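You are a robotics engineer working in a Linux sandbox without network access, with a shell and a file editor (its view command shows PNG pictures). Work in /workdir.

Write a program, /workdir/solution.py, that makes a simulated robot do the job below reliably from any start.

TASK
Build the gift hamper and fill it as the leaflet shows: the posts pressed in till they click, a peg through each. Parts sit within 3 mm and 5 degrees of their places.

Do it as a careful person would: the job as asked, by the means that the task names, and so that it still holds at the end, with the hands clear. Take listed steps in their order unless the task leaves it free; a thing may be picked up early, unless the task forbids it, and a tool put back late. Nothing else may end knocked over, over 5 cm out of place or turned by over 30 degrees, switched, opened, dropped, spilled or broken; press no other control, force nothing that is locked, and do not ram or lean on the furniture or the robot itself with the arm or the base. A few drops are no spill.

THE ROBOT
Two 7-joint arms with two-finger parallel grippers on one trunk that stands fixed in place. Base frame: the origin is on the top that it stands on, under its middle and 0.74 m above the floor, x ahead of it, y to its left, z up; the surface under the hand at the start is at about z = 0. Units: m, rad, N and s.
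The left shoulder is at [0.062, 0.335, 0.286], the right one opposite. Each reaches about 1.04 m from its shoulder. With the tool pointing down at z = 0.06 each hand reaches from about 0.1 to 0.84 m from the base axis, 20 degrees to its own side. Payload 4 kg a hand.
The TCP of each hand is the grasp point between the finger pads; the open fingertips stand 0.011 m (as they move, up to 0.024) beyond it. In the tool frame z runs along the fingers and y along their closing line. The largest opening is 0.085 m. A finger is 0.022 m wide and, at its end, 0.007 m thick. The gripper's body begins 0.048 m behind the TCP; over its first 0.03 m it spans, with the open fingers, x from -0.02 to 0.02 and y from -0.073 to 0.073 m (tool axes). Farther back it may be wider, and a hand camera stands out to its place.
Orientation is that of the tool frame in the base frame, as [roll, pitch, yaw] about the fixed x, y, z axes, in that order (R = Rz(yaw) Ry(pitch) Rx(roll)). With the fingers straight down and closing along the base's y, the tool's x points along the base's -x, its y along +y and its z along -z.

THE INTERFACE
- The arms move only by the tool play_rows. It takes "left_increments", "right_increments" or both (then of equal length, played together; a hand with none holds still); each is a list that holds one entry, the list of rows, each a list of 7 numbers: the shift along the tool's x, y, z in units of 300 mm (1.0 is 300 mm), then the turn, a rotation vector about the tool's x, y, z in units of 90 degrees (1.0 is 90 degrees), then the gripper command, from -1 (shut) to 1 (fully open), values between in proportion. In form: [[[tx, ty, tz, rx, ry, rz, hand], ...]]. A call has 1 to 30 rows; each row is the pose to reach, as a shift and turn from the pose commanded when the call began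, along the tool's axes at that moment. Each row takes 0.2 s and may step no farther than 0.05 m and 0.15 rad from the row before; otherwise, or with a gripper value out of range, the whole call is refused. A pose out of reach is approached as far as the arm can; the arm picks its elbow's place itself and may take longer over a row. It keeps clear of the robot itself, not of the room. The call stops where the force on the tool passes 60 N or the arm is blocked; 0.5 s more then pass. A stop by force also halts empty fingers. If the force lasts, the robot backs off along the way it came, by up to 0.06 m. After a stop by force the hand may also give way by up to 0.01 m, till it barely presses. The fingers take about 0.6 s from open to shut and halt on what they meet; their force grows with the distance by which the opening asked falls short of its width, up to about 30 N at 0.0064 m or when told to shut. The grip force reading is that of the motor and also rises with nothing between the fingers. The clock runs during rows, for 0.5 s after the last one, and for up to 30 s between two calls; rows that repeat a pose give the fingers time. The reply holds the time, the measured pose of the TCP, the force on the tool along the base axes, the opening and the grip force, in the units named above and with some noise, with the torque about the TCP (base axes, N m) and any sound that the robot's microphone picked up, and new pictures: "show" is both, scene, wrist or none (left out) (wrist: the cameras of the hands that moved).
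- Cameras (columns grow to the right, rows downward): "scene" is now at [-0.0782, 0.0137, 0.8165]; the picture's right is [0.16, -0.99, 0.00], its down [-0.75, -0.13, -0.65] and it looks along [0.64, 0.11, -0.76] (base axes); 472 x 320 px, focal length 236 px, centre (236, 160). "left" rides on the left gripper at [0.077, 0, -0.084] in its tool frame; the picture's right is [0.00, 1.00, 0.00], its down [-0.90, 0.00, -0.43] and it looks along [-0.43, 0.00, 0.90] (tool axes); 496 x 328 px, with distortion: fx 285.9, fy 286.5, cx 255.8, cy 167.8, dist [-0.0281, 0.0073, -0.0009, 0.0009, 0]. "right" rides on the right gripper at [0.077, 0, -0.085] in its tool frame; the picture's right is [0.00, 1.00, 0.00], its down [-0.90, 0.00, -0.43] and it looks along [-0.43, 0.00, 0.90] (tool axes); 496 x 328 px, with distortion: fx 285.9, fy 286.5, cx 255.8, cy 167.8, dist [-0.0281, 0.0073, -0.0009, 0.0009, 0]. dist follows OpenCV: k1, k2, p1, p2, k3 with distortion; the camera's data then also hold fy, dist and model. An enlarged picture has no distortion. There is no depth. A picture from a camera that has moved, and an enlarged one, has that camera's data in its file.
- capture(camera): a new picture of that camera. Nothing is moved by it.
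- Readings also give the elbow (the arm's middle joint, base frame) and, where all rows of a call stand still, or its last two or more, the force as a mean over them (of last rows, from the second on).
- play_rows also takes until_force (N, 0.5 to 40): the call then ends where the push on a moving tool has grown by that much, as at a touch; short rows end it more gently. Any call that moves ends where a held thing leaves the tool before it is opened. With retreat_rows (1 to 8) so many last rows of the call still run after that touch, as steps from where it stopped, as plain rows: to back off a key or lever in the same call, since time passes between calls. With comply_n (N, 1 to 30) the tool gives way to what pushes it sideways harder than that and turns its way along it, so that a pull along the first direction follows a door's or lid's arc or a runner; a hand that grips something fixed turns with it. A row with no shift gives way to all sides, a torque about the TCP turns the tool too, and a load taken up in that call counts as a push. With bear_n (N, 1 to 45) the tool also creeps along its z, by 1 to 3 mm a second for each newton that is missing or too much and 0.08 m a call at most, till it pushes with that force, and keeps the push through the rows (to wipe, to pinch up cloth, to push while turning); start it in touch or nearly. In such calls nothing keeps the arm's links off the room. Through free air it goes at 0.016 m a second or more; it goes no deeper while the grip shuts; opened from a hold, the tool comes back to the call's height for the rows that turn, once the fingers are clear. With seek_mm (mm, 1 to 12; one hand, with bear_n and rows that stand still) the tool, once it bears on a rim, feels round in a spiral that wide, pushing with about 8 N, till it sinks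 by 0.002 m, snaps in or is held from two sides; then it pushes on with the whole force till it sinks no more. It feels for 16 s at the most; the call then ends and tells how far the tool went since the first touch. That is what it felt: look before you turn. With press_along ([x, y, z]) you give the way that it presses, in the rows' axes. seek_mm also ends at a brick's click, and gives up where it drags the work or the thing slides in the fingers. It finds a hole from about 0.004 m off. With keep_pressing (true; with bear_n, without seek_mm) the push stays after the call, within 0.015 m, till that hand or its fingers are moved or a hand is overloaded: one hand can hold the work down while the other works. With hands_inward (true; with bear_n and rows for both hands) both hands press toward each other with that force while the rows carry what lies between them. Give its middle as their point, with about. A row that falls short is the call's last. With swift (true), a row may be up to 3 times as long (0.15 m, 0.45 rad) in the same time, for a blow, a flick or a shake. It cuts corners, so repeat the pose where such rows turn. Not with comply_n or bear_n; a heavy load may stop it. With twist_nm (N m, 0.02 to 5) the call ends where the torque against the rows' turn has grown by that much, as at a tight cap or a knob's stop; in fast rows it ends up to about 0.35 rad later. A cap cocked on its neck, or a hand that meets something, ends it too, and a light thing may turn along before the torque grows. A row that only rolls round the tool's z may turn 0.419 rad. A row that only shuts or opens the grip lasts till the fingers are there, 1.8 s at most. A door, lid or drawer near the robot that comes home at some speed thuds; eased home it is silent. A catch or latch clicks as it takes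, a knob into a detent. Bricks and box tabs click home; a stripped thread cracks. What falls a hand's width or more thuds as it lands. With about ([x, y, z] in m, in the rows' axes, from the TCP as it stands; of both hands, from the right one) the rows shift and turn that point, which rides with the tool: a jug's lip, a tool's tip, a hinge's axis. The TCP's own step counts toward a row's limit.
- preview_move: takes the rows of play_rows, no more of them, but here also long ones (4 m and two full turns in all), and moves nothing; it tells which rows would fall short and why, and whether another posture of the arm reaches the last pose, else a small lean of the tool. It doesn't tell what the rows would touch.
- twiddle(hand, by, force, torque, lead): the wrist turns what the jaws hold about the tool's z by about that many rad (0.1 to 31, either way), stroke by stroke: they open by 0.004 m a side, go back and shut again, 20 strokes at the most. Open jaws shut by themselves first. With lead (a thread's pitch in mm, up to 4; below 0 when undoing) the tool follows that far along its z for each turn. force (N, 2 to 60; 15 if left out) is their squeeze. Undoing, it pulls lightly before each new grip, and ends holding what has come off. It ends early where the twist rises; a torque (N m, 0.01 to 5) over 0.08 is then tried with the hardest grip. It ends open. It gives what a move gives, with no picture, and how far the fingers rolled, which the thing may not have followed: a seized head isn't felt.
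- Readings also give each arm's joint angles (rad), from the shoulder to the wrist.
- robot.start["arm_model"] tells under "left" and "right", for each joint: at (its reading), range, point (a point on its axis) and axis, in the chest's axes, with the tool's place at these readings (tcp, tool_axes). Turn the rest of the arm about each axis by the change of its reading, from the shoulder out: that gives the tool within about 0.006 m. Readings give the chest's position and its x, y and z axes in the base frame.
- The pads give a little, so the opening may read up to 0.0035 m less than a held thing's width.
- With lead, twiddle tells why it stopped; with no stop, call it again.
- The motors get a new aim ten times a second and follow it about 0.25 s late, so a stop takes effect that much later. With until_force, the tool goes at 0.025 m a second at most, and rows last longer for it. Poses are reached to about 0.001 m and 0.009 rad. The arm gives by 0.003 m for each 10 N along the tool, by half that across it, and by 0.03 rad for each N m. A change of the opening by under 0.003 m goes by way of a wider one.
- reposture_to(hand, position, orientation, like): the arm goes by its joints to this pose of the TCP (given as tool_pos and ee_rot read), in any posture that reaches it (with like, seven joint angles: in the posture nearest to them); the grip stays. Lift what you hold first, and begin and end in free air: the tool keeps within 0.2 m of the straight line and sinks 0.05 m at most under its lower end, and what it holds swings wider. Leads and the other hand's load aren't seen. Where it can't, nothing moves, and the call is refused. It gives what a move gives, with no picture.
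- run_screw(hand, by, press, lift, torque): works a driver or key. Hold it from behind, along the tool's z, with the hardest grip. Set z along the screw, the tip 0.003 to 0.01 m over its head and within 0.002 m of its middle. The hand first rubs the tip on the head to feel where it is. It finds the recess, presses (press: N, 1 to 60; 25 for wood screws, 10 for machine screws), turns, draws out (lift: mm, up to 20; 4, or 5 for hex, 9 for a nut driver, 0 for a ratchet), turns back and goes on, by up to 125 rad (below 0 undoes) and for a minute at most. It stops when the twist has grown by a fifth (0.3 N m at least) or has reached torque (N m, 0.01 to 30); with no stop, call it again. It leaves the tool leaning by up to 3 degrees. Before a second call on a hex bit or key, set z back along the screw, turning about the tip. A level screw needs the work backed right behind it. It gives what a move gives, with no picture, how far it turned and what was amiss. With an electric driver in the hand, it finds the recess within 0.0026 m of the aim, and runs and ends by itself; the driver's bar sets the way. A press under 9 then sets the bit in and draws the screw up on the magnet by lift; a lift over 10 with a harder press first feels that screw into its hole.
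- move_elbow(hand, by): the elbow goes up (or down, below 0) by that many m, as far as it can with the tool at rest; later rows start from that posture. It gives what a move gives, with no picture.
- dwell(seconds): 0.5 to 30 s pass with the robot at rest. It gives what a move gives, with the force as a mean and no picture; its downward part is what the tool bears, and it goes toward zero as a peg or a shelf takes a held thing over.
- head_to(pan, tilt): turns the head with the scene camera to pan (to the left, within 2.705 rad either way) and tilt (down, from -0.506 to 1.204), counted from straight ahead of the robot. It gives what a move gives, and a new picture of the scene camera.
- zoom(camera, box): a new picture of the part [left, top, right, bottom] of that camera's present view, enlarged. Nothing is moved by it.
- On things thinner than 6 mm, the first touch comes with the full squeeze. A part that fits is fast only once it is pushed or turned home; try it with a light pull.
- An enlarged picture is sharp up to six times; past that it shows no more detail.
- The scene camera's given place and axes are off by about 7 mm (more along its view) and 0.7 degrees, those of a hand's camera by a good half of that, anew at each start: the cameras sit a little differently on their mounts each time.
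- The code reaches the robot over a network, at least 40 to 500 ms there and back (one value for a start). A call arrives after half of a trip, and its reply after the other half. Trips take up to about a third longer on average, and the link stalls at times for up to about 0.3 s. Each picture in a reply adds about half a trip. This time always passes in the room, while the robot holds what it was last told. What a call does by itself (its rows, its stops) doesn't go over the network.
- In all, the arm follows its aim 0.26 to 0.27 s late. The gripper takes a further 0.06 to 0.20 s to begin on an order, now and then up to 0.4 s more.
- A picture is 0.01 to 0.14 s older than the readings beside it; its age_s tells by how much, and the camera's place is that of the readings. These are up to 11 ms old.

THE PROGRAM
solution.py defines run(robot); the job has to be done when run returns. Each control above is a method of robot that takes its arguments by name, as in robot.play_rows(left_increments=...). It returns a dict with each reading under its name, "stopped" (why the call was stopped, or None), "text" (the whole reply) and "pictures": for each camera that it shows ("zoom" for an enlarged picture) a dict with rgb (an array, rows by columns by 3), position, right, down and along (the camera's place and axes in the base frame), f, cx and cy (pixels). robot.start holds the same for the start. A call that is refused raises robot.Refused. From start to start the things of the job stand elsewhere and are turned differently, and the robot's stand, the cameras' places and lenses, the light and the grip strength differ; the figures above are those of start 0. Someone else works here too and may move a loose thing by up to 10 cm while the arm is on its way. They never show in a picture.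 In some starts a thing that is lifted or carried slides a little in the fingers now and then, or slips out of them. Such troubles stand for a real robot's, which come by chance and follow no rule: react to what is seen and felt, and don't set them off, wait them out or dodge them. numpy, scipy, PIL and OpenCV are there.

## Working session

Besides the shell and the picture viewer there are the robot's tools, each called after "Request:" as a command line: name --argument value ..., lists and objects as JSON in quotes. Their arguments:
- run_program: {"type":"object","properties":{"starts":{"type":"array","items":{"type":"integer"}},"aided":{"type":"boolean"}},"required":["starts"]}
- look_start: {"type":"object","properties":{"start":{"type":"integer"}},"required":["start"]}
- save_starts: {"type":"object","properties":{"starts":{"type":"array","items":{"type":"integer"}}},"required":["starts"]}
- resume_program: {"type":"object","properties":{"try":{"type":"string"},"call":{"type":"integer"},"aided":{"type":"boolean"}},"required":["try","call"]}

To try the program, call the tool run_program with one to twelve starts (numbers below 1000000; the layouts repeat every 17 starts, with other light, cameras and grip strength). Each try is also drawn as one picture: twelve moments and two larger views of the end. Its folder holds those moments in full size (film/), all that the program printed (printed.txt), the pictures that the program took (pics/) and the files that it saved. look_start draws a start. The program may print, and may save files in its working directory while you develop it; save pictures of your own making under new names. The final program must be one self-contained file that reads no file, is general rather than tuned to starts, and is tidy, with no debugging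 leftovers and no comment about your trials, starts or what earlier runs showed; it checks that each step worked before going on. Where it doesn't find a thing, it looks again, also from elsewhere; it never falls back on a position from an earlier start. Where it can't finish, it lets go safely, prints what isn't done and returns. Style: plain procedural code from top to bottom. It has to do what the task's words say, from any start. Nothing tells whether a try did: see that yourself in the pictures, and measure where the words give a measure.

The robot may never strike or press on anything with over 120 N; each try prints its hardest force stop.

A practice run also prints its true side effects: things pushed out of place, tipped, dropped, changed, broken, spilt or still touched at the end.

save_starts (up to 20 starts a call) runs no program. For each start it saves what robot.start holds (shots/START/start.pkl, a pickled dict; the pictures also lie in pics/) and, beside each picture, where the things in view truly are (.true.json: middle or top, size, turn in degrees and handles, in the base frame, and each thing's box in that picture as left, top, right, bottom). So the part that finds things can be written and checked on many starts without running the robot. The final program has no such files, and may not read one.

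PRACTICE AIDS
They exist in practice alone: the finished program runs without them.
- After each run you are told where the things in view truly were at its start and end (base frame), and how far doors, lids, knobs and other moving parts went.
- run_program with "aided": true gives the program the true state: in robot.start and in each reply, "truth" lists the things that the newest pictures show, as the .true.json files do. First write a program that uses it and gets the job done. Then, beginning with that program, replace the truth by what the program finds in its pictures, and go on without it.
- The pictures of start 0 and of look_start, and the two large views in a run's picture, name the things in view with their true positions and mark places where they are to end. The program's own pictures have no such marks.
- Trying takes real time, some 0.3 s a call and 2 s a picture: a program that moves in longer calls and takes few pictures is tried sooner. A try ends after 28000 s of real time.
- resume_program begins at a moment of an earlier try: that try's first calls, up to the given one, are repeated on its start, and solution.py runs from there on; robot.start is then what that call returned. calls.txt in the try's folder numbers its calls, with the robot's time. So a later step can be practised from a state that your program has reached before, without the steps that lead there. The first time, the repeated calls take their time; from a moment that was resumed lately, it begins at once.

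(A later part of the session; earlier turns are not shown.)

```bash
cd /workdir; cat src/60_clear* src/65_plan* src/68_steps*
```

```text
# ---------------------------------------------------------------- keeping clear

def scenery(*without, kind=None):
    """The kinds and poses of the things whose place is known, but for these and for what is in a hand."""
    without += tuple(STATE[hand]["held"] for hand in HANDS)
    return [(part["kind"], part["pose"]) for part in STATE["parts"] if part["pose"] is not None
            and kind in (None, part["kind"]) and not any(part is other for other in without)]


def tool_boxes(opening):
    body = [block(46, 150, -78, -48), block(180, 130, -160, -75, 24), block(104, 104, -360, -160)]
    return np.r_[finger_boxes(opening), np.array(body) * MM]


def gap(place, boxes, other_place, other_boxes):
    """Two sets of boxes are at least this far apart; it is below zero where they overlap."""
    relative = inverse(other_place) @ place
    own = relative[:3, :3].T
    axes = np.r_[np.eye(3), own, np.cross(np.eye(3)[:, None], own[None]).reshape(9, 3)]
    lengths = norm(axes, 1)
    axes = (axes[lengths > 0.05] / lengths[lengths > 0.05, None]).T
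    distances = np.abs((apply(relative, boxes.mean(1)) @ axes)[:, None] - other_boxes.mean(1) @ axes)
    distances -= (np.ptp(boxes, axis=1) @ np.abs(own @ axes))[:, None] / 2 + np.ptp(other_boxes, axis=1) @ np.abs(axes) / 2
    return distances.max(2).min()


def lowest(place, boxes):
    return (apply(place, boxes.mean(1))[:, 2] - np.ptp(boxes, axis=1) @ np.abs(place[2, :3]) / 2).min()


def clearance(place, boxes, obstacles):
    """The least gap between these boxes and the obstacles, up to 0.05 m."""
    middles, sizes, least = apply(place, boxes.mean(1)), norm(np.ptp(boxes, axis=1), 1) / 2, 0.05
    for kind, other in obstacles:
        near = norm(middles - other[:3, 3], 1) < sizes + norm(SHAPES[kind]["corners"], 1).max() + least
        if near.any():
            least = min(least, gap(place, boxes[near], other, SHAPES[kind]["boxes"]))
    return least


def reachable(hand, target):
    """The joint angles for this pose, if there are any with which the arm's links pass the stands."""
    angles = posture(hand, target)
    if angles is None:
        return None
    shoulder, elbow, wrist = forward(hand, angles)[1][[1, 3, 5]]
    points = np.r_[np.linspace(shoulder, elbow, 22), np.linspace(elbow, wrist, 12)]
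    boxes = SHAPES["stand"]["boxes"]
    for _, stand in scenery(kind="stand"):
        local = apply(inverse(stand), points)[:, None]
        if norm(np.maximum(0, np.maximum(boxes[:, 0] - local, local - boxes[:, 1])), 2).min() < 0.05:
            return None
    return angles


def bodies(hand, place):
    """The hand and its load, with the tool at this pose."""
    part = STATE[hand]["held"]
    load = [(place @ STATE[hand]["in hand"], SHAPES[part["kind"]]["boxes"])] if part else []
    return [(place, tool_boxes(reading(hand, "opening")))] + load


def room(hand, target):
    """The least gap of the hand and its load to anything, and their height over the table."""
    own, others = bodies(hand, target), bodies(other_hand(hand), tool(other_hand(hand)))
    gaps = [clearance(*body, scenery()) for body in own] + [gap(*body, *other) for body in own for other in others]
    return min(gaps), min(lowest(*body) for body in own)


def lifted(hand, place, height):
    """The pose raised to at least this height, and drawn toward the shoulder as far as the reach needs."""
    if height > place[2, 3]:
        place = raised(place, height - place[2, 3])
    for _ in range(20):
        if reachable(hand, place) is not None or stretch(hand, place) < 0.6:
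            break
        place = moved(place, 0.006 * unit((STATE[hand]["points"][1] - apply(place, (0, 0, -WRIST))) * (1, 1, 0)))
    return place


def swing(hand, start, end):
    """The rows of a move in which each joint turns evenly, or None."""
    first, last = posture(hand, start), posture(hand, end)
    if first is None or last is None:
        return None
    trial = [forward(hand, angles)[0] for angles in np.linspace(first, last, 9)]
    steps = np.array([apart(a, b) for a, b in zip(trial, trial[1:])]) / (0.035, 0.11)
    return [forward(hand, angles)[0] for angles in np.linspace(first, last, int(8 * steps.max()) + 2)[1:-1]] + [end]


def route(hand, target):
    """Rows that take the tool to the target over all that is in the way, or None."""
    now = tool(hand)
    for height in np.arange(min(now[2, 3], target[2, 3]), 0.46, 0.025):
        start, end = lifted(hand, now, height), lifted(hand, target, height)
        across = swing(hand, start, end)
        if across is not None and all(np.all(np.array(room(hand, row)) > (0.018, 0.068)) for row in [start] + across):
            down = line(end, target)
            if all(room(hand, row)[0] > 0 for row in down):
                return line(now, start) + across + down
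    return None


def travel(robot, hand, target):
    """Takes the tool to a pose in free air, with the other arm out of the way unless it holds something."""
    other = other_hand(hand)
    if STATE["working"] == other and not STATE[other]["held"]:
        STATE["working"] = None
        travel(robot, other, PARKED[other])
    STATE["working"] = hand
    rows = route(hand, target)
    if rows is None:
        raise Setback("no free way was found")
    rows.append(target)
    for stage in np.array_split(rows, len(rows) // 18 + 1):
        follow(robot, hand, list(stage))
        raise_elbow(robot, hand)


PARKED = {"left": pointing_down((0.5, 0.6, 0.34), 0, 0.2), "right": pointing_down((0.5, -0.45, 0.34), 0, 0.2)}


# ---------------------------------------------------------------- choosing a grasp

HOVER = 0.06  # the hand comes and goes straight over this height
SPARE = 0.014  # the fingers are this much wider than the part when it goes from hand to hand
LEANS = (0, 0.12, -0.12, 0.25, -0.25, 0.45, -0.45)


def grasps(spots, width, spares, leans=LEANS, yaws=(0, np.pi), strain=4.0, best_lean=0.0):
    """Grasps in a part's frame. A spot is where the fingertips reach to (mm), with what it costs;
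    the fingers close across each yaw, lean along it, and come open by each spare width."""
    found = []
    for (x, y, z, cost), yaw, lean, spare in itertools.product(spots, yaws, leans, spares):
        tips = pointing_down(np.array([x, y, z + 11 * abs(np.sin(lean))]) * MM, yaw, lean)
        found.append({"pose": tips @ pose((0, 0, -tip_length(width * MM))), "width": width * MM,
                      "opening": (width + spare) * MM,
                      "cost": cost + strain * abs(lean - best_lean) + 0.5 * (spare < spares[0])})
    return found


def tray_grasps(height):
    return (grasps([(0, y, height - 20, 0) for y in (-59, 59)], 6, (20, 8), LEANS[:5])
            + grasps([(x, 0, height - 20, 1.5) for x in (-77, 77)], 6, (20, 8), LEANS[:5], (np.pi / 2, -np.pi / 2)))


def post_grasps():
    spots = [(x, 0, 1.2, abs(x - 20) / 40) for x in (-20, 0, 20, 42)]
    leans = (0.8, 0.65, 0.95, 0.5, 1.05, 0.35, 0, -0.35, -0.5)
    face_up = (grasps(spots, 34, (12, 5), leans, (np.pi,), 2.0, 0.8) + grasps(spots, 34, (12, 5), LEANS, (0,), 1.0, 3.0)
               + grasps([(80, 0, 1.2, 2.5)], 22, (12, 5), leans, (np.pi,), 2.0, 0.8))
    return face_up + [{**grasp, "pose": turned_over("post") @ grasp["pose"]} for grasp in face_up]


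def pinches(piece, widest=50):
    """Grasps from all sides on a block of a part (mm)."""
    found = []
    for frame in [flat(0, 0, 0, yaw) @ rest for rest in RESTS for yaw in (0, np.pi / 2)]:
        (left, front, bottom), (right, back, top) = np.sort(apply(frame, piece), 0)
        if back - front < widest:
            reach = min(max(0, (right - left) / 2 - 11), 65)
            spots = [((left + right) / 2 + x, (front + back) / 2, max(bottom + 1, top - 17), 1 + abs(x) / 100)
                     for x in np.linspace(-reach, reach, 1 + 2 * min(2, round(reach / 20)))]
            leans = (0, 0.4, -0.4, 0.8, -0.8)
            found += [{**grasp, "pose": inverse(frame) @ grasp["pose"]} for grasp in
                      grasps(spots, back - front, (14, 6), leans, strain=4 if top - bottom < 6 else 0.5)]
    return found


def wall_pinches(height):
    return sum((pinches(block(160, 6, 5, height, 0, 59 * side), 10) + pinches(block(6, 124, 5, height, 77 * side), 10)
                for side in (-1, 1)), [])


def jar_pinches():
    """Grasps across the jar's body and across its ends, from all round."""
    middles = [(pointing_down((0, 0, 15 * MM), 0, lean), 47.5) for lean in np.arange(16) * np.pi / 8]
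    middles += [(pose((0, 0, 21 * MM), (side * np.pi / 2, 0, 0)), 42) for side in (-1, 1)]
    return [{"pose": middle @ pose((0, 0, 8 * MM - tip_length(width * MM))), "width": width * MM,
             "opening": (width + spare) * MM, "cost": 1 + 2 * (width < 45) + 0.5 * (spare < 14)}
            for middle, width in middles for spare in (14, 5)]


BAR_GRASPS = grasps([(0, 0, 15.5, 0), (-15, 0, 15.5, 1), (15, 0, 15.5, 1)], 43, (14, 5), LEANS[:5], strain=8)
JAR_GRASPS = grasps([(0, 0, 32, 0)], 40, (14, 5), LEANS[:5], (np.pi / 2, -np.pi / 2), 8)
GRASPS = {
    "deep tray": tray_grasps(59),
    "shallow tray": tray_grasps(41),
    "long divider": grasps([(x, 0, 15, abs(x) / 20) for x in (0, -20, 20)], 4, (9,)),
    "short divider": grasps([(x, 0, 15, 0) for x in (-17, 17)], 4, (9,)),
    "plain divider": grasps([(x, 0, 11, abs(x) / 20) for x in (0, -20, 20)], 4, (9,)),
    "dark jar": JAR_GRASPS,
    "pale jar": JAR_GRASPS,
    "red bar": BAR_GRASPS,
    "green bar": BAR_GRASPS,
    "blue bar": BAR_GRASPS,
    "lid": grasps([(0, 0, 14, 0)], 18, (14,), LEANS[:5], np.arange(4) * np.pi / 2),
    "post": post_grasps(),
    "rail": grasps([(x, 0, 2, abs(x) / 30) for x in (0, -20, 20, -45, 45)], 34, (12, 5)),
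    "peg": grasps([(x, 0, 1.2, 0) for x in (-20, 20)], 9, (12, 5)),
}
PINCHES = {  # for a part that has fallen, or that is hard to reach
    "deep tray": wall_pinches(59),
    "shallow tray": wall_pinches(41),
    "long divider": pinches(block(153, 4, 0, 30)),
    "short divider": pinches(block(117, 4, 0, 30)),
    "plain divider": pinches(block(117, 4, 0, 25)),
    **dict.fromkeys(("dark jar", "pale jar"), jar_pinches()),
    **dict.fromkeys(("red bar", "green bar", "blue bar"), pinches(block(104, 43, 0, 24))),
    "lid": pinches(block(160, 124, 0, 11.5))
    + grasps([(0, 0, 14, 1)], 18, (14,), (0, 0.4, -0.4, 0.8, -0.8), np.arange(8) * np.pi / 4),
    "post": pinches(block(140, 34, 0, 12, -11)),
    "rail": pinches(block(150, 34, 0, 14)),
    "peg": pinches(block(39, 9, 0, 9)),
}


def turns_of(kind):
    """The ways to turn a part that leave it as it was."""
    spins = 16 if "jar" in kind else 1 if kind == "post" else 2
    rolls = 4 if kind == "peg" else 2 if kind in ("post", "rail", "plain divider") else 1
    return [about(middle_of(kind), (2 * np.pi * roll / rolls, 0, 0)) @ flat(0, 0, 0, 2 * np.pi * spin / spins)
            for roll in range(rolls) for spin in range(spins)]


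def from_above(target):
    """Whether the fingers point down well enough, and close level, to set a part down."""
    return target[2, 2] < -0.3 and abs(target[2, 1]) < 0.15


def way_out(target):
    """The direction along the fingers' faces that is the most nearly upward."""
    return unit(UP - target[2, 1] * target[:3, 1])


def effort(hand, target, opening, obstacles):
    """What it costs to bring the tool down to this pose; infinite where that cannot be done."""
    if target[2, 2] > -0.3:
        return np.inf
    boxes, places = tool_boxes(opening), [moved(target, far * way_out(target)) for far in (0, 0.01, 0.03, HOVER)]
    longest = max(stretch(hand, target), stretch(hand, places[-1]))
    if longest > REACH or lowest(target, boxes) < 0.5 * MM:
        return np.inf
    least = min(clearance(place, boxes, obstacles) for place in places)
    if least < 0.2 * MM:
        return np.inf
    postures = [reachable(hand, place) for place in (target, places[-1])]
    if any(angles is None for angles in postures):
        return np.inf
    return (400 * max(0, 0.003 - least) + 40 * max(0, longest - 0.7) + max(0, abs(postures[0][6]) - 2.2)
            + 2 * abs(target[2, 1]))


def swayed(grasp, sway):
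    """The grasp with the hand swung sideways about the lower fingertip."""
    tips = pose((0, np.sign(sway) * grasp["opening"] / 2, tip_length(grasp["width"])))
    return grasp["pose"] @ tips @ pose(turn=(sway, 0, 0)) @ inverse(tips)


def best_pick(hand, kind, place, grasp, others, sways, turns=None):
    """The cheapest way to take a part with this grasp: its cost, the part's turn and the hand's pose on it."""
    best = np.inf, None, None
    for sway, turn in itertools.product(sways, turns or turns_of(kind)):
        if 15 * abs(sway) < best[0]:
            aim = swayed(grasp, sway)
            cost = 15 * abs(sway) + effort(hand, place @ turn @ aim, grasp["opening"], others + [(kind, place)])
            best = min(best, (cost, turn, aim), key=lambda option: option[0])
    return best


def put_cost(hand, kind, goals, grasp, others):
    """The cost of bringing a part, so held, to each of these poses in turn, and of letting go at the last."""
    return max(effort(hand, goal @ grasp["pose"], grasp["width"] + RELEASE, others) for goal in goals)


def best_plan(kind, place, goals, others, sways=(0,), turns=None):
    """The cheapest hand and grasp that take a part from its place to the goals, or None."""
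    best, limit = None, np.inf
    for grasp, hand in itertools.product(sorted(GRASPS[kind], key=lambda grasp: grasp["cost"]), HANDS):
        cost = grasp["cost"]
        if cost < limit:
            cost += put_cost(hand, kind, goals, grasp, others)
        if cost < limit:
            pick, turn, aim = best_pick(hand, kind, place, grasp, others, sways, turns)
            if cost + pick < limit:
                limit = cost + pick
                best = {**grasp, "hand": hand, "turn": turn, "aim": aim, "cost": limit}
    return best


def is_bare(kind, place):
    """Whether the last survey showed nothing strange under and round a part at this pose."""
    bare, frame = STATE["bare"]
    bounds = apply(inverse(frame) @ place, SHAPES[kind]["corners"])
    low, high = np.int32([bounds.min(0) - 0.03, bounds.max(0) + 0.03] / np.float64(CELL))
    return bare[low[1]:high[1], low[0]:high[0]].mean() > 0.97


def free_spots(kind, place, others, rest=np.eye(4), margin=0.03):
    """Poses on the bare table, with this side down and with room round them, the nearest first."""
    rest = pose(-middle_of(kind, rest)) @ rest
    yaws = np.arange(4 if kind == "post" or rest[2, 2] < 0.9 else 1 if "jar" in kind else 2) * np.pi / 2
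    spots = [flat(x, y, -underside(kind, rest), yaw) @ rest
             for x in (0.5, 0.57, 0.64, 0.71) for y in np.arange(-0.3, 0.6, 0.06) for yaw in yaws]
    spots = [spot for spot in spots if is_bare(kind, spot) and clearance(spot, SHAPES[kind]["boxes"], others) > margin]
    return sorted(spots, key=lambda spot: apart(spot, place)[0] + 2 * abs(spot[0, 3] - 0.57))


def cheapest(options, count):
    return sorted((option for option in options if option["cost"] < np.inf), key=lambda option: option["cost"])[:count]


def all_picks(kind, place, others):
    """The plans that take the part up at all, the cheapest first."""
    sways = (0, 0.06, -0.06) if "divider" in kind else (0, 0.08, -0.08, 0.16, -0.16, 0.24, -0.24)
    return cheapest([{**grasp, "hand": hand, "turn": turn, "aim": aim, "cost": grasp["cost"] + cost}
                     for grasp in GRASPS[kind] + PINCHES[kind] for hand in HANDS
                     for cost, turn, aim in [best_pick(hand, kind, place, grasp, others, sways)]], None)


def best_detour(kind, place, picks, goals, others, limit):
    """A spot on the table from which the part goes to its goals better, and the pick that brings it there."""
    best = None, None
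    picks = [pick for pick in picks if any(from_above(spin @ pick["pose"]) for spin in turns_of(kind))][:16]
    puts = cheapest([{**grasp, "hand": hand, "cost": grasp["cost"] + put_cost(hand, kind, goals, grasp, others)}
                     for grasp in GRASPS[kind] for hand in HANDS], 12)
    for spot in free_spots(kind, place, others) if picks and puts else ():
        if picks[0]["cost"] / 2 + puts[0]["cost"] + 0.2 > limit:
            break
        second = min(put["cost"] + best_pick(put["hand"], kind, spot, put, others, (0,))[0]
                     if put["cost"] < limit else np.inf for put in puts)
        for pick, spin in itertools.product(picks, turns_of(kind)):
            if pick["cost"] / 2 + second < limit and from_above(spin @ pick["pose"]):
                cost = (pick["cost"] + put_cost(pick["hand"], kind, [spot @ spin], pick, others)) / 2 + second
                if cost < limit:
                    limit, best = cost, (spot @ spin, pick)
    return best


def meeting_place(holds, others):
    """A pose of the part in the air at which both hands, coming from their own sides, have these holds on it."""
    wrists = [apply(holds[hand], (0, 0, -WRIST)) for hand in HANDS]
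    middle, across = sum(holds[hand][:3, 3] for hand in HANDS) / 2, unit(wrists[0] - wrists[1])
    ahead = unit(np.cross(across, sum(wrists) / 2 - middle + 0.1 * MM))
    frame = pose(middle, Rotation.from_matrix(np.c_[ahead, across, np.cross(ahead, across)]).as_rotvec())
    best, least = None, np.inf
    for (x, y), roll in itertools.product(((0.58, -0.1), (0.58, 0), (0.65, -0.05)), np.arange(-3, 5) * np.pi / 4):
        for height in (0.16, 0.22, 0.28):
            place = pose((x, y, height), (0, -roll, 0)) @ inverse(frame)
            targets = [(hand, place @ holds[hand] @ pose((0, 0, -back))) for hand in HANDS for back in (0, HOVER)]
            boxes = tool_boxes(0.06)
            if all(lowest(target, boxes) > 0.08 and clearance(target, boxes, others) > 0.04 for _, target in targets):
                postures = [reachable(hand, target) for hand, target in targets]
                if all(angles is not None for angles in postures):
                    strain = height + np.abs(np.array(postures)[:, 4:] - (0, 1.1, 0)).max(0) @ (0.1, 0.2, 0.05)
                    best, least = (place, strain) if strain < least else (best, least)
                    break
    return best


def best_exchange(kind, picks, goals, others):
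    """A plan by which one hand picks the part up and the other takes it over in the air, or None.
    If it can, the second hand holds it so that it can go straight to the goals."""
    options = []
    for hand, grasp in itertools.product(HANDS, GRASPS[kind]):
        put = put_cost(hand, kind, goals, grasp, others)
        for pick, turn in itertools.product([pick for pick in picks if pick["hand"] != hand][:20], turns_of(kind)):
            boxes = tool_boxes(pick["width"] + SPARE), tool_boxes(grasp["width"] + SPARE)
            gaps = (gap(pick["pose"] @ pose((0, 0, -back)), boxes[0], turn @ grasp["pose"] @ pose((0, 0, -ahead)), boxes[1])
                    for back, ahead in ((0, 0), (0.025, 0), (0, 0.025), (0.05, 0), (0, 0.05)))
            least = next(gaps)
            if least > 0.005 and min(gaps) > 0.005:
                options.append({**grasp, "hand": hand, "turn": turn, "aim": grasp["pose"], "pick": pick,
                                "opening": grasp["width"] + SPARE, "direct": put < np.inf,
                                "cost": pick["cost"] + grasp["cost"] + min(put, 5) + 150 * max(0, 0.02 - least)})
    for plan in cheapest(options, 60):
        pick = plan["pick"]
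        place = meeting_place({pick["hand"]: pick["pose"], plan["hand"]: plan["turn"] @ plan["pose"]}, others)
        if place is not None:
            return {**plan, "meeting": place}
    return None




# ---------------------------------------------------------------- the leaflet

RELEASE = 0.004  # the fingers open by this much to let go
RECESS, DEEP_FLOOR, DEEP_RIM, SHALLOW_FLOOR, SHALLOW_RIM, SHOULDER = 11, 20, 70, 74, 106, 156  # heights in the hamper


def step(kind, mate, x, y, z, way, turn=np.eye(4), drop=0.0, along=-UP):
    """A part, what it goes into, its seat in the plinth's frame, how far it slides to get there and
    along what, and how far above the seat it has to be let go."""
    return {"kind": kind, "mate": mate, "seat": flat(x * MM, y * MM, z * MM) @ turn, "way": way * MM,
            "drop": drop * MM, "along": np.array(along, float)}


ACROSS = flat(0, 0, 0, np.pi / 2)
UPRIGHT = pose((6 * MM, 0, 93 * MM), (0, -np.pi / 2, 0))
STEPS = [
    step("deep tray", "plinth", 0, 0, RECESS, 5),
    step("long divider", "deep tray", 0, 0, DEEP_FLOOR, 50),
    step("short divider", "deep tray", 0, 0, DEEP_FLOOR, 50, ACROSS),
    step("pale jar", "deep tray", -37.5, 28.5, DEEP_FLOOR, 50),
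    step("dark jar", "deep tray", 37.5, 28.5, DEEP_FLOOR, 50),
    step("dark jar", "deep tray", -37.5, -28.5, DEEP_FLOOR, 50),
    step("pale jar", "deep tray", 37.5, -28.5, DEEP_FLOOR, 50),
    step("shallow tray", "deep tray", 0, 0, DEEP_RIM - 5, 5),
    step("plain divider", "shallow tray", -25.3, 0, SHALLOW_FLOOR, 32, ACROSS),
    step("plain divider", "shallow tray", 25.3, 0, SHALLOW_FLOOR, 32, ACROSS),
    step("red bar", "shallow tray", -50.7, 0, SHALLOW_FLOOR, 32, ACROSS, drop=17.5),
    step("green bar", "shallow tray", 0, 0, SHALLOW_FLOOR, 32, ACROSS, drop=11.5),
    step("blue bar", "shallow tray", 50.7, 0, SHALLOW_FLOOR, 32, ACROSS, drop=17.5),
    step("lid", "shallow tray", 0, 0, SHALLOW_RIM - 5, 5),
    step("post", "plinth", -POST_X, 0, 4, 12, UPRIGHT),
    step("post", "plinth", POST_X, 0, 4, 12, UPRIGHT),
    step("rail", "post", 0, 0, SHOULDER, 34),
    step("peg", "post", -POST_X, 0, SHOULDER + 14.7, 31, along=(1, 0, 0)),
    step("peg", "post", POST_X, 0, SHOULDER + 14.7, 31, along=(-1, 0, 0)),
]
```

```bash
cd /workdir; cat src/70_sight*
```

```text
# ---------------------------------------------------------------- keeping track of the parts

LARGE = ("plinth", "deep tray", "shallow tray", "lid", "rack", "rail", "post", "red bar", "green bar", "blue bar")
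SMALL = ("dark jar", "pale jar", "peg")
OUTSIDE = ("plinth", "deep tray", "shallow tray", "lid", "post", "rail")  # what shows of the hamper
LOOKOUTS = ([("right", pointing_down((0.58, y, 0.34), 0, 0.38)) for y in (0.0, -0.28)]
            + [("left", pointing_down((0.58, y, 0.34), 0, 0.38)) for y in (0.52, 0.26)],
            [("right", pointing_down((0.6, y, 0.25), 0, 0.25)) for y in (-0.38, -0.14)]
            + [("left", pointing_down((0.6, y, 0.25), 0, 0.25)) for y in (0.6, 0.38, 0.12)])


def first_survey(robot):
    """Looks the table over, finds the parts, and finds how the cameras sit on the hands."""
    find_stands(as_view("scene", robot.start["pictures"]["scene"]))
    views = []
    for hand, place in LOOKOUTS[0][2], LOOKOUTS[0][0]:
        repose(robot, hand, place)
    for hand, place in LOOKOUTS[0]:
        follow(robot, hand, line(tool(hand), place) + [place])
        views.append(look(robot, hand))
    for view in views[::2]:
        read_mat(view)
        seat_camera(view)
    detect(views, LARGE)
    found = [part for part in STATE["parts"] if part["pose"] is not None and part["kind"] in LARGE]
    for part, place in zip(found, fit_mounts([(part["kind"], part["pose"]) for part in found], views)):
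        part["pose"] = place
    detect(views, SMALL)
    detect_dividers(views)
    map_bare_table(views)
    STATE["working"] = "left"


def map_bare_table(views):
    """Notes where the table shows only its mat or things that are known."""
    layers = [np.maximum(share(view, "mat"), 1 - unexplained({**view, "blockers": []}, scenery())) for view in views]
    plans, frames = zip(*(plan_view(view, layer, 0, BENCH.mean(0), 0, 0.65) for view, layer in zip(views, layers)))
    STATE["bare"] = np.max(plans, 0) > 0.4, frames[0]


def survey(robot, lookouts):
    """Looks the table over again: forgets what is no longer there, and seeks what is missing."""
    views = []
    for hand, place in lookouts:
        travel(robot, hand, place)
        set_opening(robot, hand, FULL_OPENING)
        views.append(look(robot, hand))
    for part in STATE["parts"]:
        if part["pose"] is not None and not part["built"] and part["kind"] != "stand":
            kind, place, others = part["kind"], part["pose"], scenery(part)
            if not lies_flat(kind, place):
                lose(part, place)
            elif any(visible(kind, place, view, others) > 0.5 for view in views):
                place, merit = judge(kind, place, views, others)
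                part["pose"] = place if merit > 0.15 else None
    if built():
        find_hamper(views)
    detect(views, LARGE)
    detect(views, SMALL)
    detect_dividers(views)
    for part in STATE["parts"] if built() else ():
        if part["pose"] is None:
            hunt(robot, part, views)
    map_bare_table(views)


def vantages(hand, point, distance):
    """The poses that the hand can take to see the point from above and from round about."""
    way = point - STATE[hand]["points"][1]
    found = []
    for lean, sway in ((0.45, 0), (0.8, 0.35), (0.1, 0), (0.7, -0.45), (0.3, 0.45), (1.0, 0), (0.4, -0.3), (0.65, 0)):
        turn = pointing_down((0, 0, 0), 0.5 * np.arctan2(way[1], way[0]), lean) @ pose(turn=(sway, 0, 0))
        camera = turn @ STATE[hand]["mount"]
        place = moved(turn, point - distance * camera[:3, 2] - camera[:3, 3])
        if reachable(hand, place) is not None and clearance(place, tool_boxes(FULL_OPENING), scenery()) > 0.025:
            found.append(place)
    return found


def look_round(robot, point, distance, count, *things):
    """Pictures of the point from several sides; those that show the hamper are made to agree on it."""
    options = [(hand, vantages(hand, point, distance + more)[:count])
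               for more in (0, 0.05) for hand in (STATE["working"], other_hand(STATE["working"]))]
    hand, places = max(options, key=lambda option: len(option[1]))
    views = []
    for place in places:
        travel(robot, hand, place)
        set_opening(robot, hand, FULL_OPENING)
        views.append(look(robot, hand, *things))
    if len(views) < 2:
        raise Setback("no arm can look there")
    for number, view in enumerate(view for view in views if visible("hamper", hamper(), view) > 0.6):
        place, support = fit_hamper([view], 0.002)
        if support > 0.5 and number:
            view["tool"] = hamper() @ inverse(place) @ view["tool"]
        elif support > 0.5:
            put_hamper(place)
    return views


def hunt(robot, part, views):
    """Seeks a part that may lie anyhow: where the survey's pictures hint at it, and where it was lost."""
    kind, least = part["kind"], 0.1
    hints = [] if part["lost at"] is None else [part["lost at"]]
    guess, merit = locate(kind, views, BENCH, scenery(), hints)
    spots = [middle_of(kind, guess)] * bool(merit > 0.04)
    for lost_at in [middle_of(kind, hint) * (1, 1, 0.5) for hint in hints]:
        spots += [lost_at] * all(norm((spot - lost_at)[:2]) > 0.06 for spot in spots)
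    for spot in spots:
        close = look_round(robot, spot, 0.27, 4)
        place, merit = locate(kind, close, spot[:2] + [[-0.12], [0.12]], scenery(part), hints + [guess])
        place, support = fit(kind, place, close, (0.001, 0.001, 0.001, 0.015, 0.015, 0.015), scenery(part))
        if merit > least and support > 0.4:
            part["pose"], least = settle(kind, place, close), merit
        if least > 0.25:
            break


def seen_well(kind, place, support, view, others):
    return support > 0.55 or support > 0.35 and colour_match(kind, place, view, others) > 0.4


def sight(robot, hand, part, spread):
    """Measures a loose part anew; it counts as missing if it is not there."""
    kind, place, others = part["kind"], part["pose"], scenery(part)
    view = look(robot, hand, (kind, place))
    free = 0 if lies_flat(kind, place) else np.array((0, 0, 0.001, 0.015, 0.015, 0))
    place, support = fit(kind, place, [view], np.add(level(spread, 10 * spread), free), others)
    if not seen_well(kind, place, support, view, others):
        if part["doubted"] or not lies_flat(kind, part["pose"]):
            lose(part, part["pose"])
        part.update(pose=None, doubted=True)
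        raise Setback(f"the {kind} is not where it was")
    part["pose"] = place


def fit_simply(kind, place, view, spreads, others, frame=None):
    """The fit with the narrowest of the spreads, unless a wider one explains the picture clearly better."""
    best = None, -1, False
    for spread in spreads:
        found, support = fit(kind, place, [view], spread, others, frame)
        if support > best[1] + 0.07:
            best = found, support, spread is not spreads[0]
    return best


def sight_load(robot, hand):
    """Measures how the part lies in the fingers; returns the picture, with the part masked."""
    view, kind = look(robot, hand), STATE[hand]["held"]["kind"]
    bare = {**view, "blockers": view["blockers"][:1]}
    downward = np.arctan2(*-view["tool"][2, [0, 2]])
    pads = view["tool"] @ pose((0, 0, tip_length(reading(hand, "opening")) - 0.007), (0, downward, 0))
    swing_of = 0.5 if "divider" in kind else 15  # a divider is seen on edge, which hides its swing
    spreads = [(0.0007, 0.0004, 0.0005, 0.004, 0.005, 0.004)] + [
        (0.0014, 0.0004, slide, 0.008, swing_of * slide, 0.006) for slide in (0.002, 0.006)]
    place, support, slid = fit_simply(kind, view["tool"] @ STATE[hand]["settled"], bare, spreads, scenery(), pads)
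    if not seen_well(kind, place, support, bare, []):
        raise Setback(f"the {kind} does not lie in the fingers as it should")
    STATE[hand]["in hand"] = inverse(view["tool"]) @ place
    if slid:
        STATE[hand]["settled"] = STATE[hand]["in hand"]
    view["blockers"] = blockers(hand, view["tool"])
    view["clear"] = cv2.erode(unexplained(view, []), np.ones((7, 7)))
    return view


def built(*kinds):
    return [part for part in STATE["parts"] if part["built"] and (part["kind"] in kinds or not kinds)]


def hamper():
    return built("plinth")[0]["pose"]


def put_hamper(place):
    for part in built():
        part["pose"] = place @ part["play"] @ part["seat"]


def seat_of(job):
    """Where the step's part belongs, as the part that it goes into lies."""
    return hamper() @ built(job["mate"])[0]["play"] @ job["seat"]


def add_to_hamper(part, job, views):
    """Notes the part as built in, measures how the trays and the lid lie within their play, and draws the hamper anew."""
    part.update(built=True, seat=job["seat"], play=built(job["mate"])[0]["play"])
    stack = built("plinth", "deep tray", "shallow tray", "lid")
    places = [fit(piece["kind"], piece["pose"], views, level(0.0007, 0.005), scenery(piece))[0] for piece in stack]
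    for piece, place in zip(stack, places):
        play = inverse(places[0]) @ place @ inverse(piece["seat"])
        piece["play"] = flat(*play[:2, 3], 0, yaw_of(play))
    put_hamper(places[0])
    draw_hamper()


def draw_hamper():
    pieces = [(piece["kind"], piece["play"] @ piece["seat"]) for piece in built(*OUTSIDE)]
    model = {key: np.concatenate([apply(at, SHAPES[kind][key]) for kind, at in pieces])
             for key in ("points", "skin", "corners")}
    model.update({key: np.concatenate([SHAPES[kind][key] @ at[:3, :3].T for kind, at in pieces])
                  for key in ("tangents", "outward")})
    SHAPES["hamper"] = {**model, "pieces": pieces}


def level_hamper():
    return flat(*hamper()[:2, 3], 0, yaw_of(hamper()))


def find_hamper(views):
    """Seeks the hamper round its last place, if it is no longer there."""
    view = max(views, key=lambda view: visible("hamper", hamper(), view) - apart(view["tool"], hamper())[0])
    others = scenery(*built(*OUTSIDE))
    place, support = fit("hamper", level_hamper(), [view], level(0.004, 0.03), others)
    if support < 0.6:
        shifts = np.linspace(-0.1, 0.1, 9)
        starts = [moved(level_hamper(), (x, y, 0)) @ flat(0, 0, 0, yaw)
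                  for x in shifts for y in shifts for yaw in (-0.25, 0, 0.25)]
        fits = [fit("hamper", start, [view], level(0.01, 0.09)) for start in starts if visible("hamper", start, view) > 0.6]
        place, support = max(fits + [(place, support)], key=lambda result: result[1])
    if support > 0.45:
        put_hamper(place)


def fit_hamper(views, spread):
    return fit("hamper", level_hamper(), views, (spread, spread, 0.0005, 0.002, 0.002, 6 * spread), scenery(*built(*OUTSIDE)))


def sight_hamper(views, spread):
    """Measures the hamper anew as a whole."""
    place, support = fit_hamper(views, spread)
    if support < 0.55:
        raise Setback("the hamper is not where it was")
    put_hamper(place)


def overview(robot, hand, target):
    """A picture of the hamper from over a pose of the hand, or as little turned from it as the arm allows."""
    for turn in (0, 0.5, -0.5, 1, -1, np.pi / 2, -np.pi / 2, np.pi):
        place = hamper() @ flat(0, 0, 0, turn) @ inverse(hamper()) @ target @ pose((0.025, 0, 0))
        place = lifted(hand, place, max(target[2, 3] + 0.1, 0.2))
        if reachable(hand, place) is not None and clearance(place, tool_boxes(FULL_OPENING), scenery()) > 0.01:
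            travel(robot, hand, place)
            set_opening(robot, hand, FULL_OPENING)
            return look(robot, hand, ("hamper", hamper()), ("hamper", raised(hamper(), 0.06)))
    raise Setback("the arm cannot look at the hamper")


def sight_seat(views, job):
    """Where the step's part has to go, by the very parts that it goes into."""
    mates = built(job["mate"])
    if job["kind"] == "peg":
        mates = [min(mates, key=lambda mate: apart(mate["seat"], job["seat"])[0])]
    spread = (0.0007, 0.0007, 0.0004, 0.001, 0.001, 0.005)
    places = [fit(mate["kind"], mate["pose"], views, spread, scenery(mate))[0] for mate in mates]
    if job["kind"] == "rail":
        first, second = (apply(place, POST_TOP) for place in places)
        way = (second - first) * np.sign((second - first) @ hamper()[:3, 0])
        return flat(*(first + second)[:2] / 2, seat_of(job)[2, 3], np.arctan2(way[1], way[0]))
    return places[0] @ inverse(mates[0]["seat"]) @ job["seat"]


def offsets_of(part, job):
    """How far the part's corners are from their places, along the hamper's axes.
    A part that looks alike when turned is turned to suit."""
    seat, bounds = seat_of(job), SHAPES[part["kind"]]["corners"]
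    turned = [part["pose"] @ turn for turn in turns_of(part["kind"])]
    part["pose"] = min(turned, key=lambda place: apart(place, seat)[1])
    return (apply(part["pose"], bounds) - apply(seat, bounds)) @ hamper()[:3, :3]


def miss_of(part, job):
    """How far the part's middle is from its place, or its corners stand above theirs."""
    offsets = offsets_of(part, job)
    return max(norm(offsets.mean(0)[:2]), offsets[:, 2].max())


def fit_seated(kind, seat, views, others):
    """The part's pose and support: in its seat, unless some pose near that explains the pictures clearly better."""
    place, support = fit(kind, seat, views, (0.0015, 0.0015, 0.0003, 0.002, 0.002, 0.015), others)
    for first, wide in itertools.product(range(len(views)), (0.002, 0.005)):
        spread = (wide, wide, 0.004, 0.035, 0.035, 10 * wide)
        amiss, backing = fit(kind, raised(seat, 0.002), views[first:] + views[:first], spread, others)
        if backing > support + 0.1:
            place, support = amiss, backing
    return place, support


def sight_seated(robot, part, job):
    """Measures, from several sides, a part that was let go in its seat; returns the pictures."""
    kind = part["kind"]
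    views = look_round(robot, middle_of(kind, seat_of(job)), 0.24, 3, ("hamper", hamper()), (kind, part["pose"]))
    sight_hamper(views, 0.001)
    place, support = fit_seated(kind, seat_of(job), views, scenery(part))
    if not seen_well(kind, place, support, views[0], scenery(part)):
        lose(part, part["pose"])
        raise Setback(f"the {kind} is not seen in its place")
    part["pose"] = place
    return views
```

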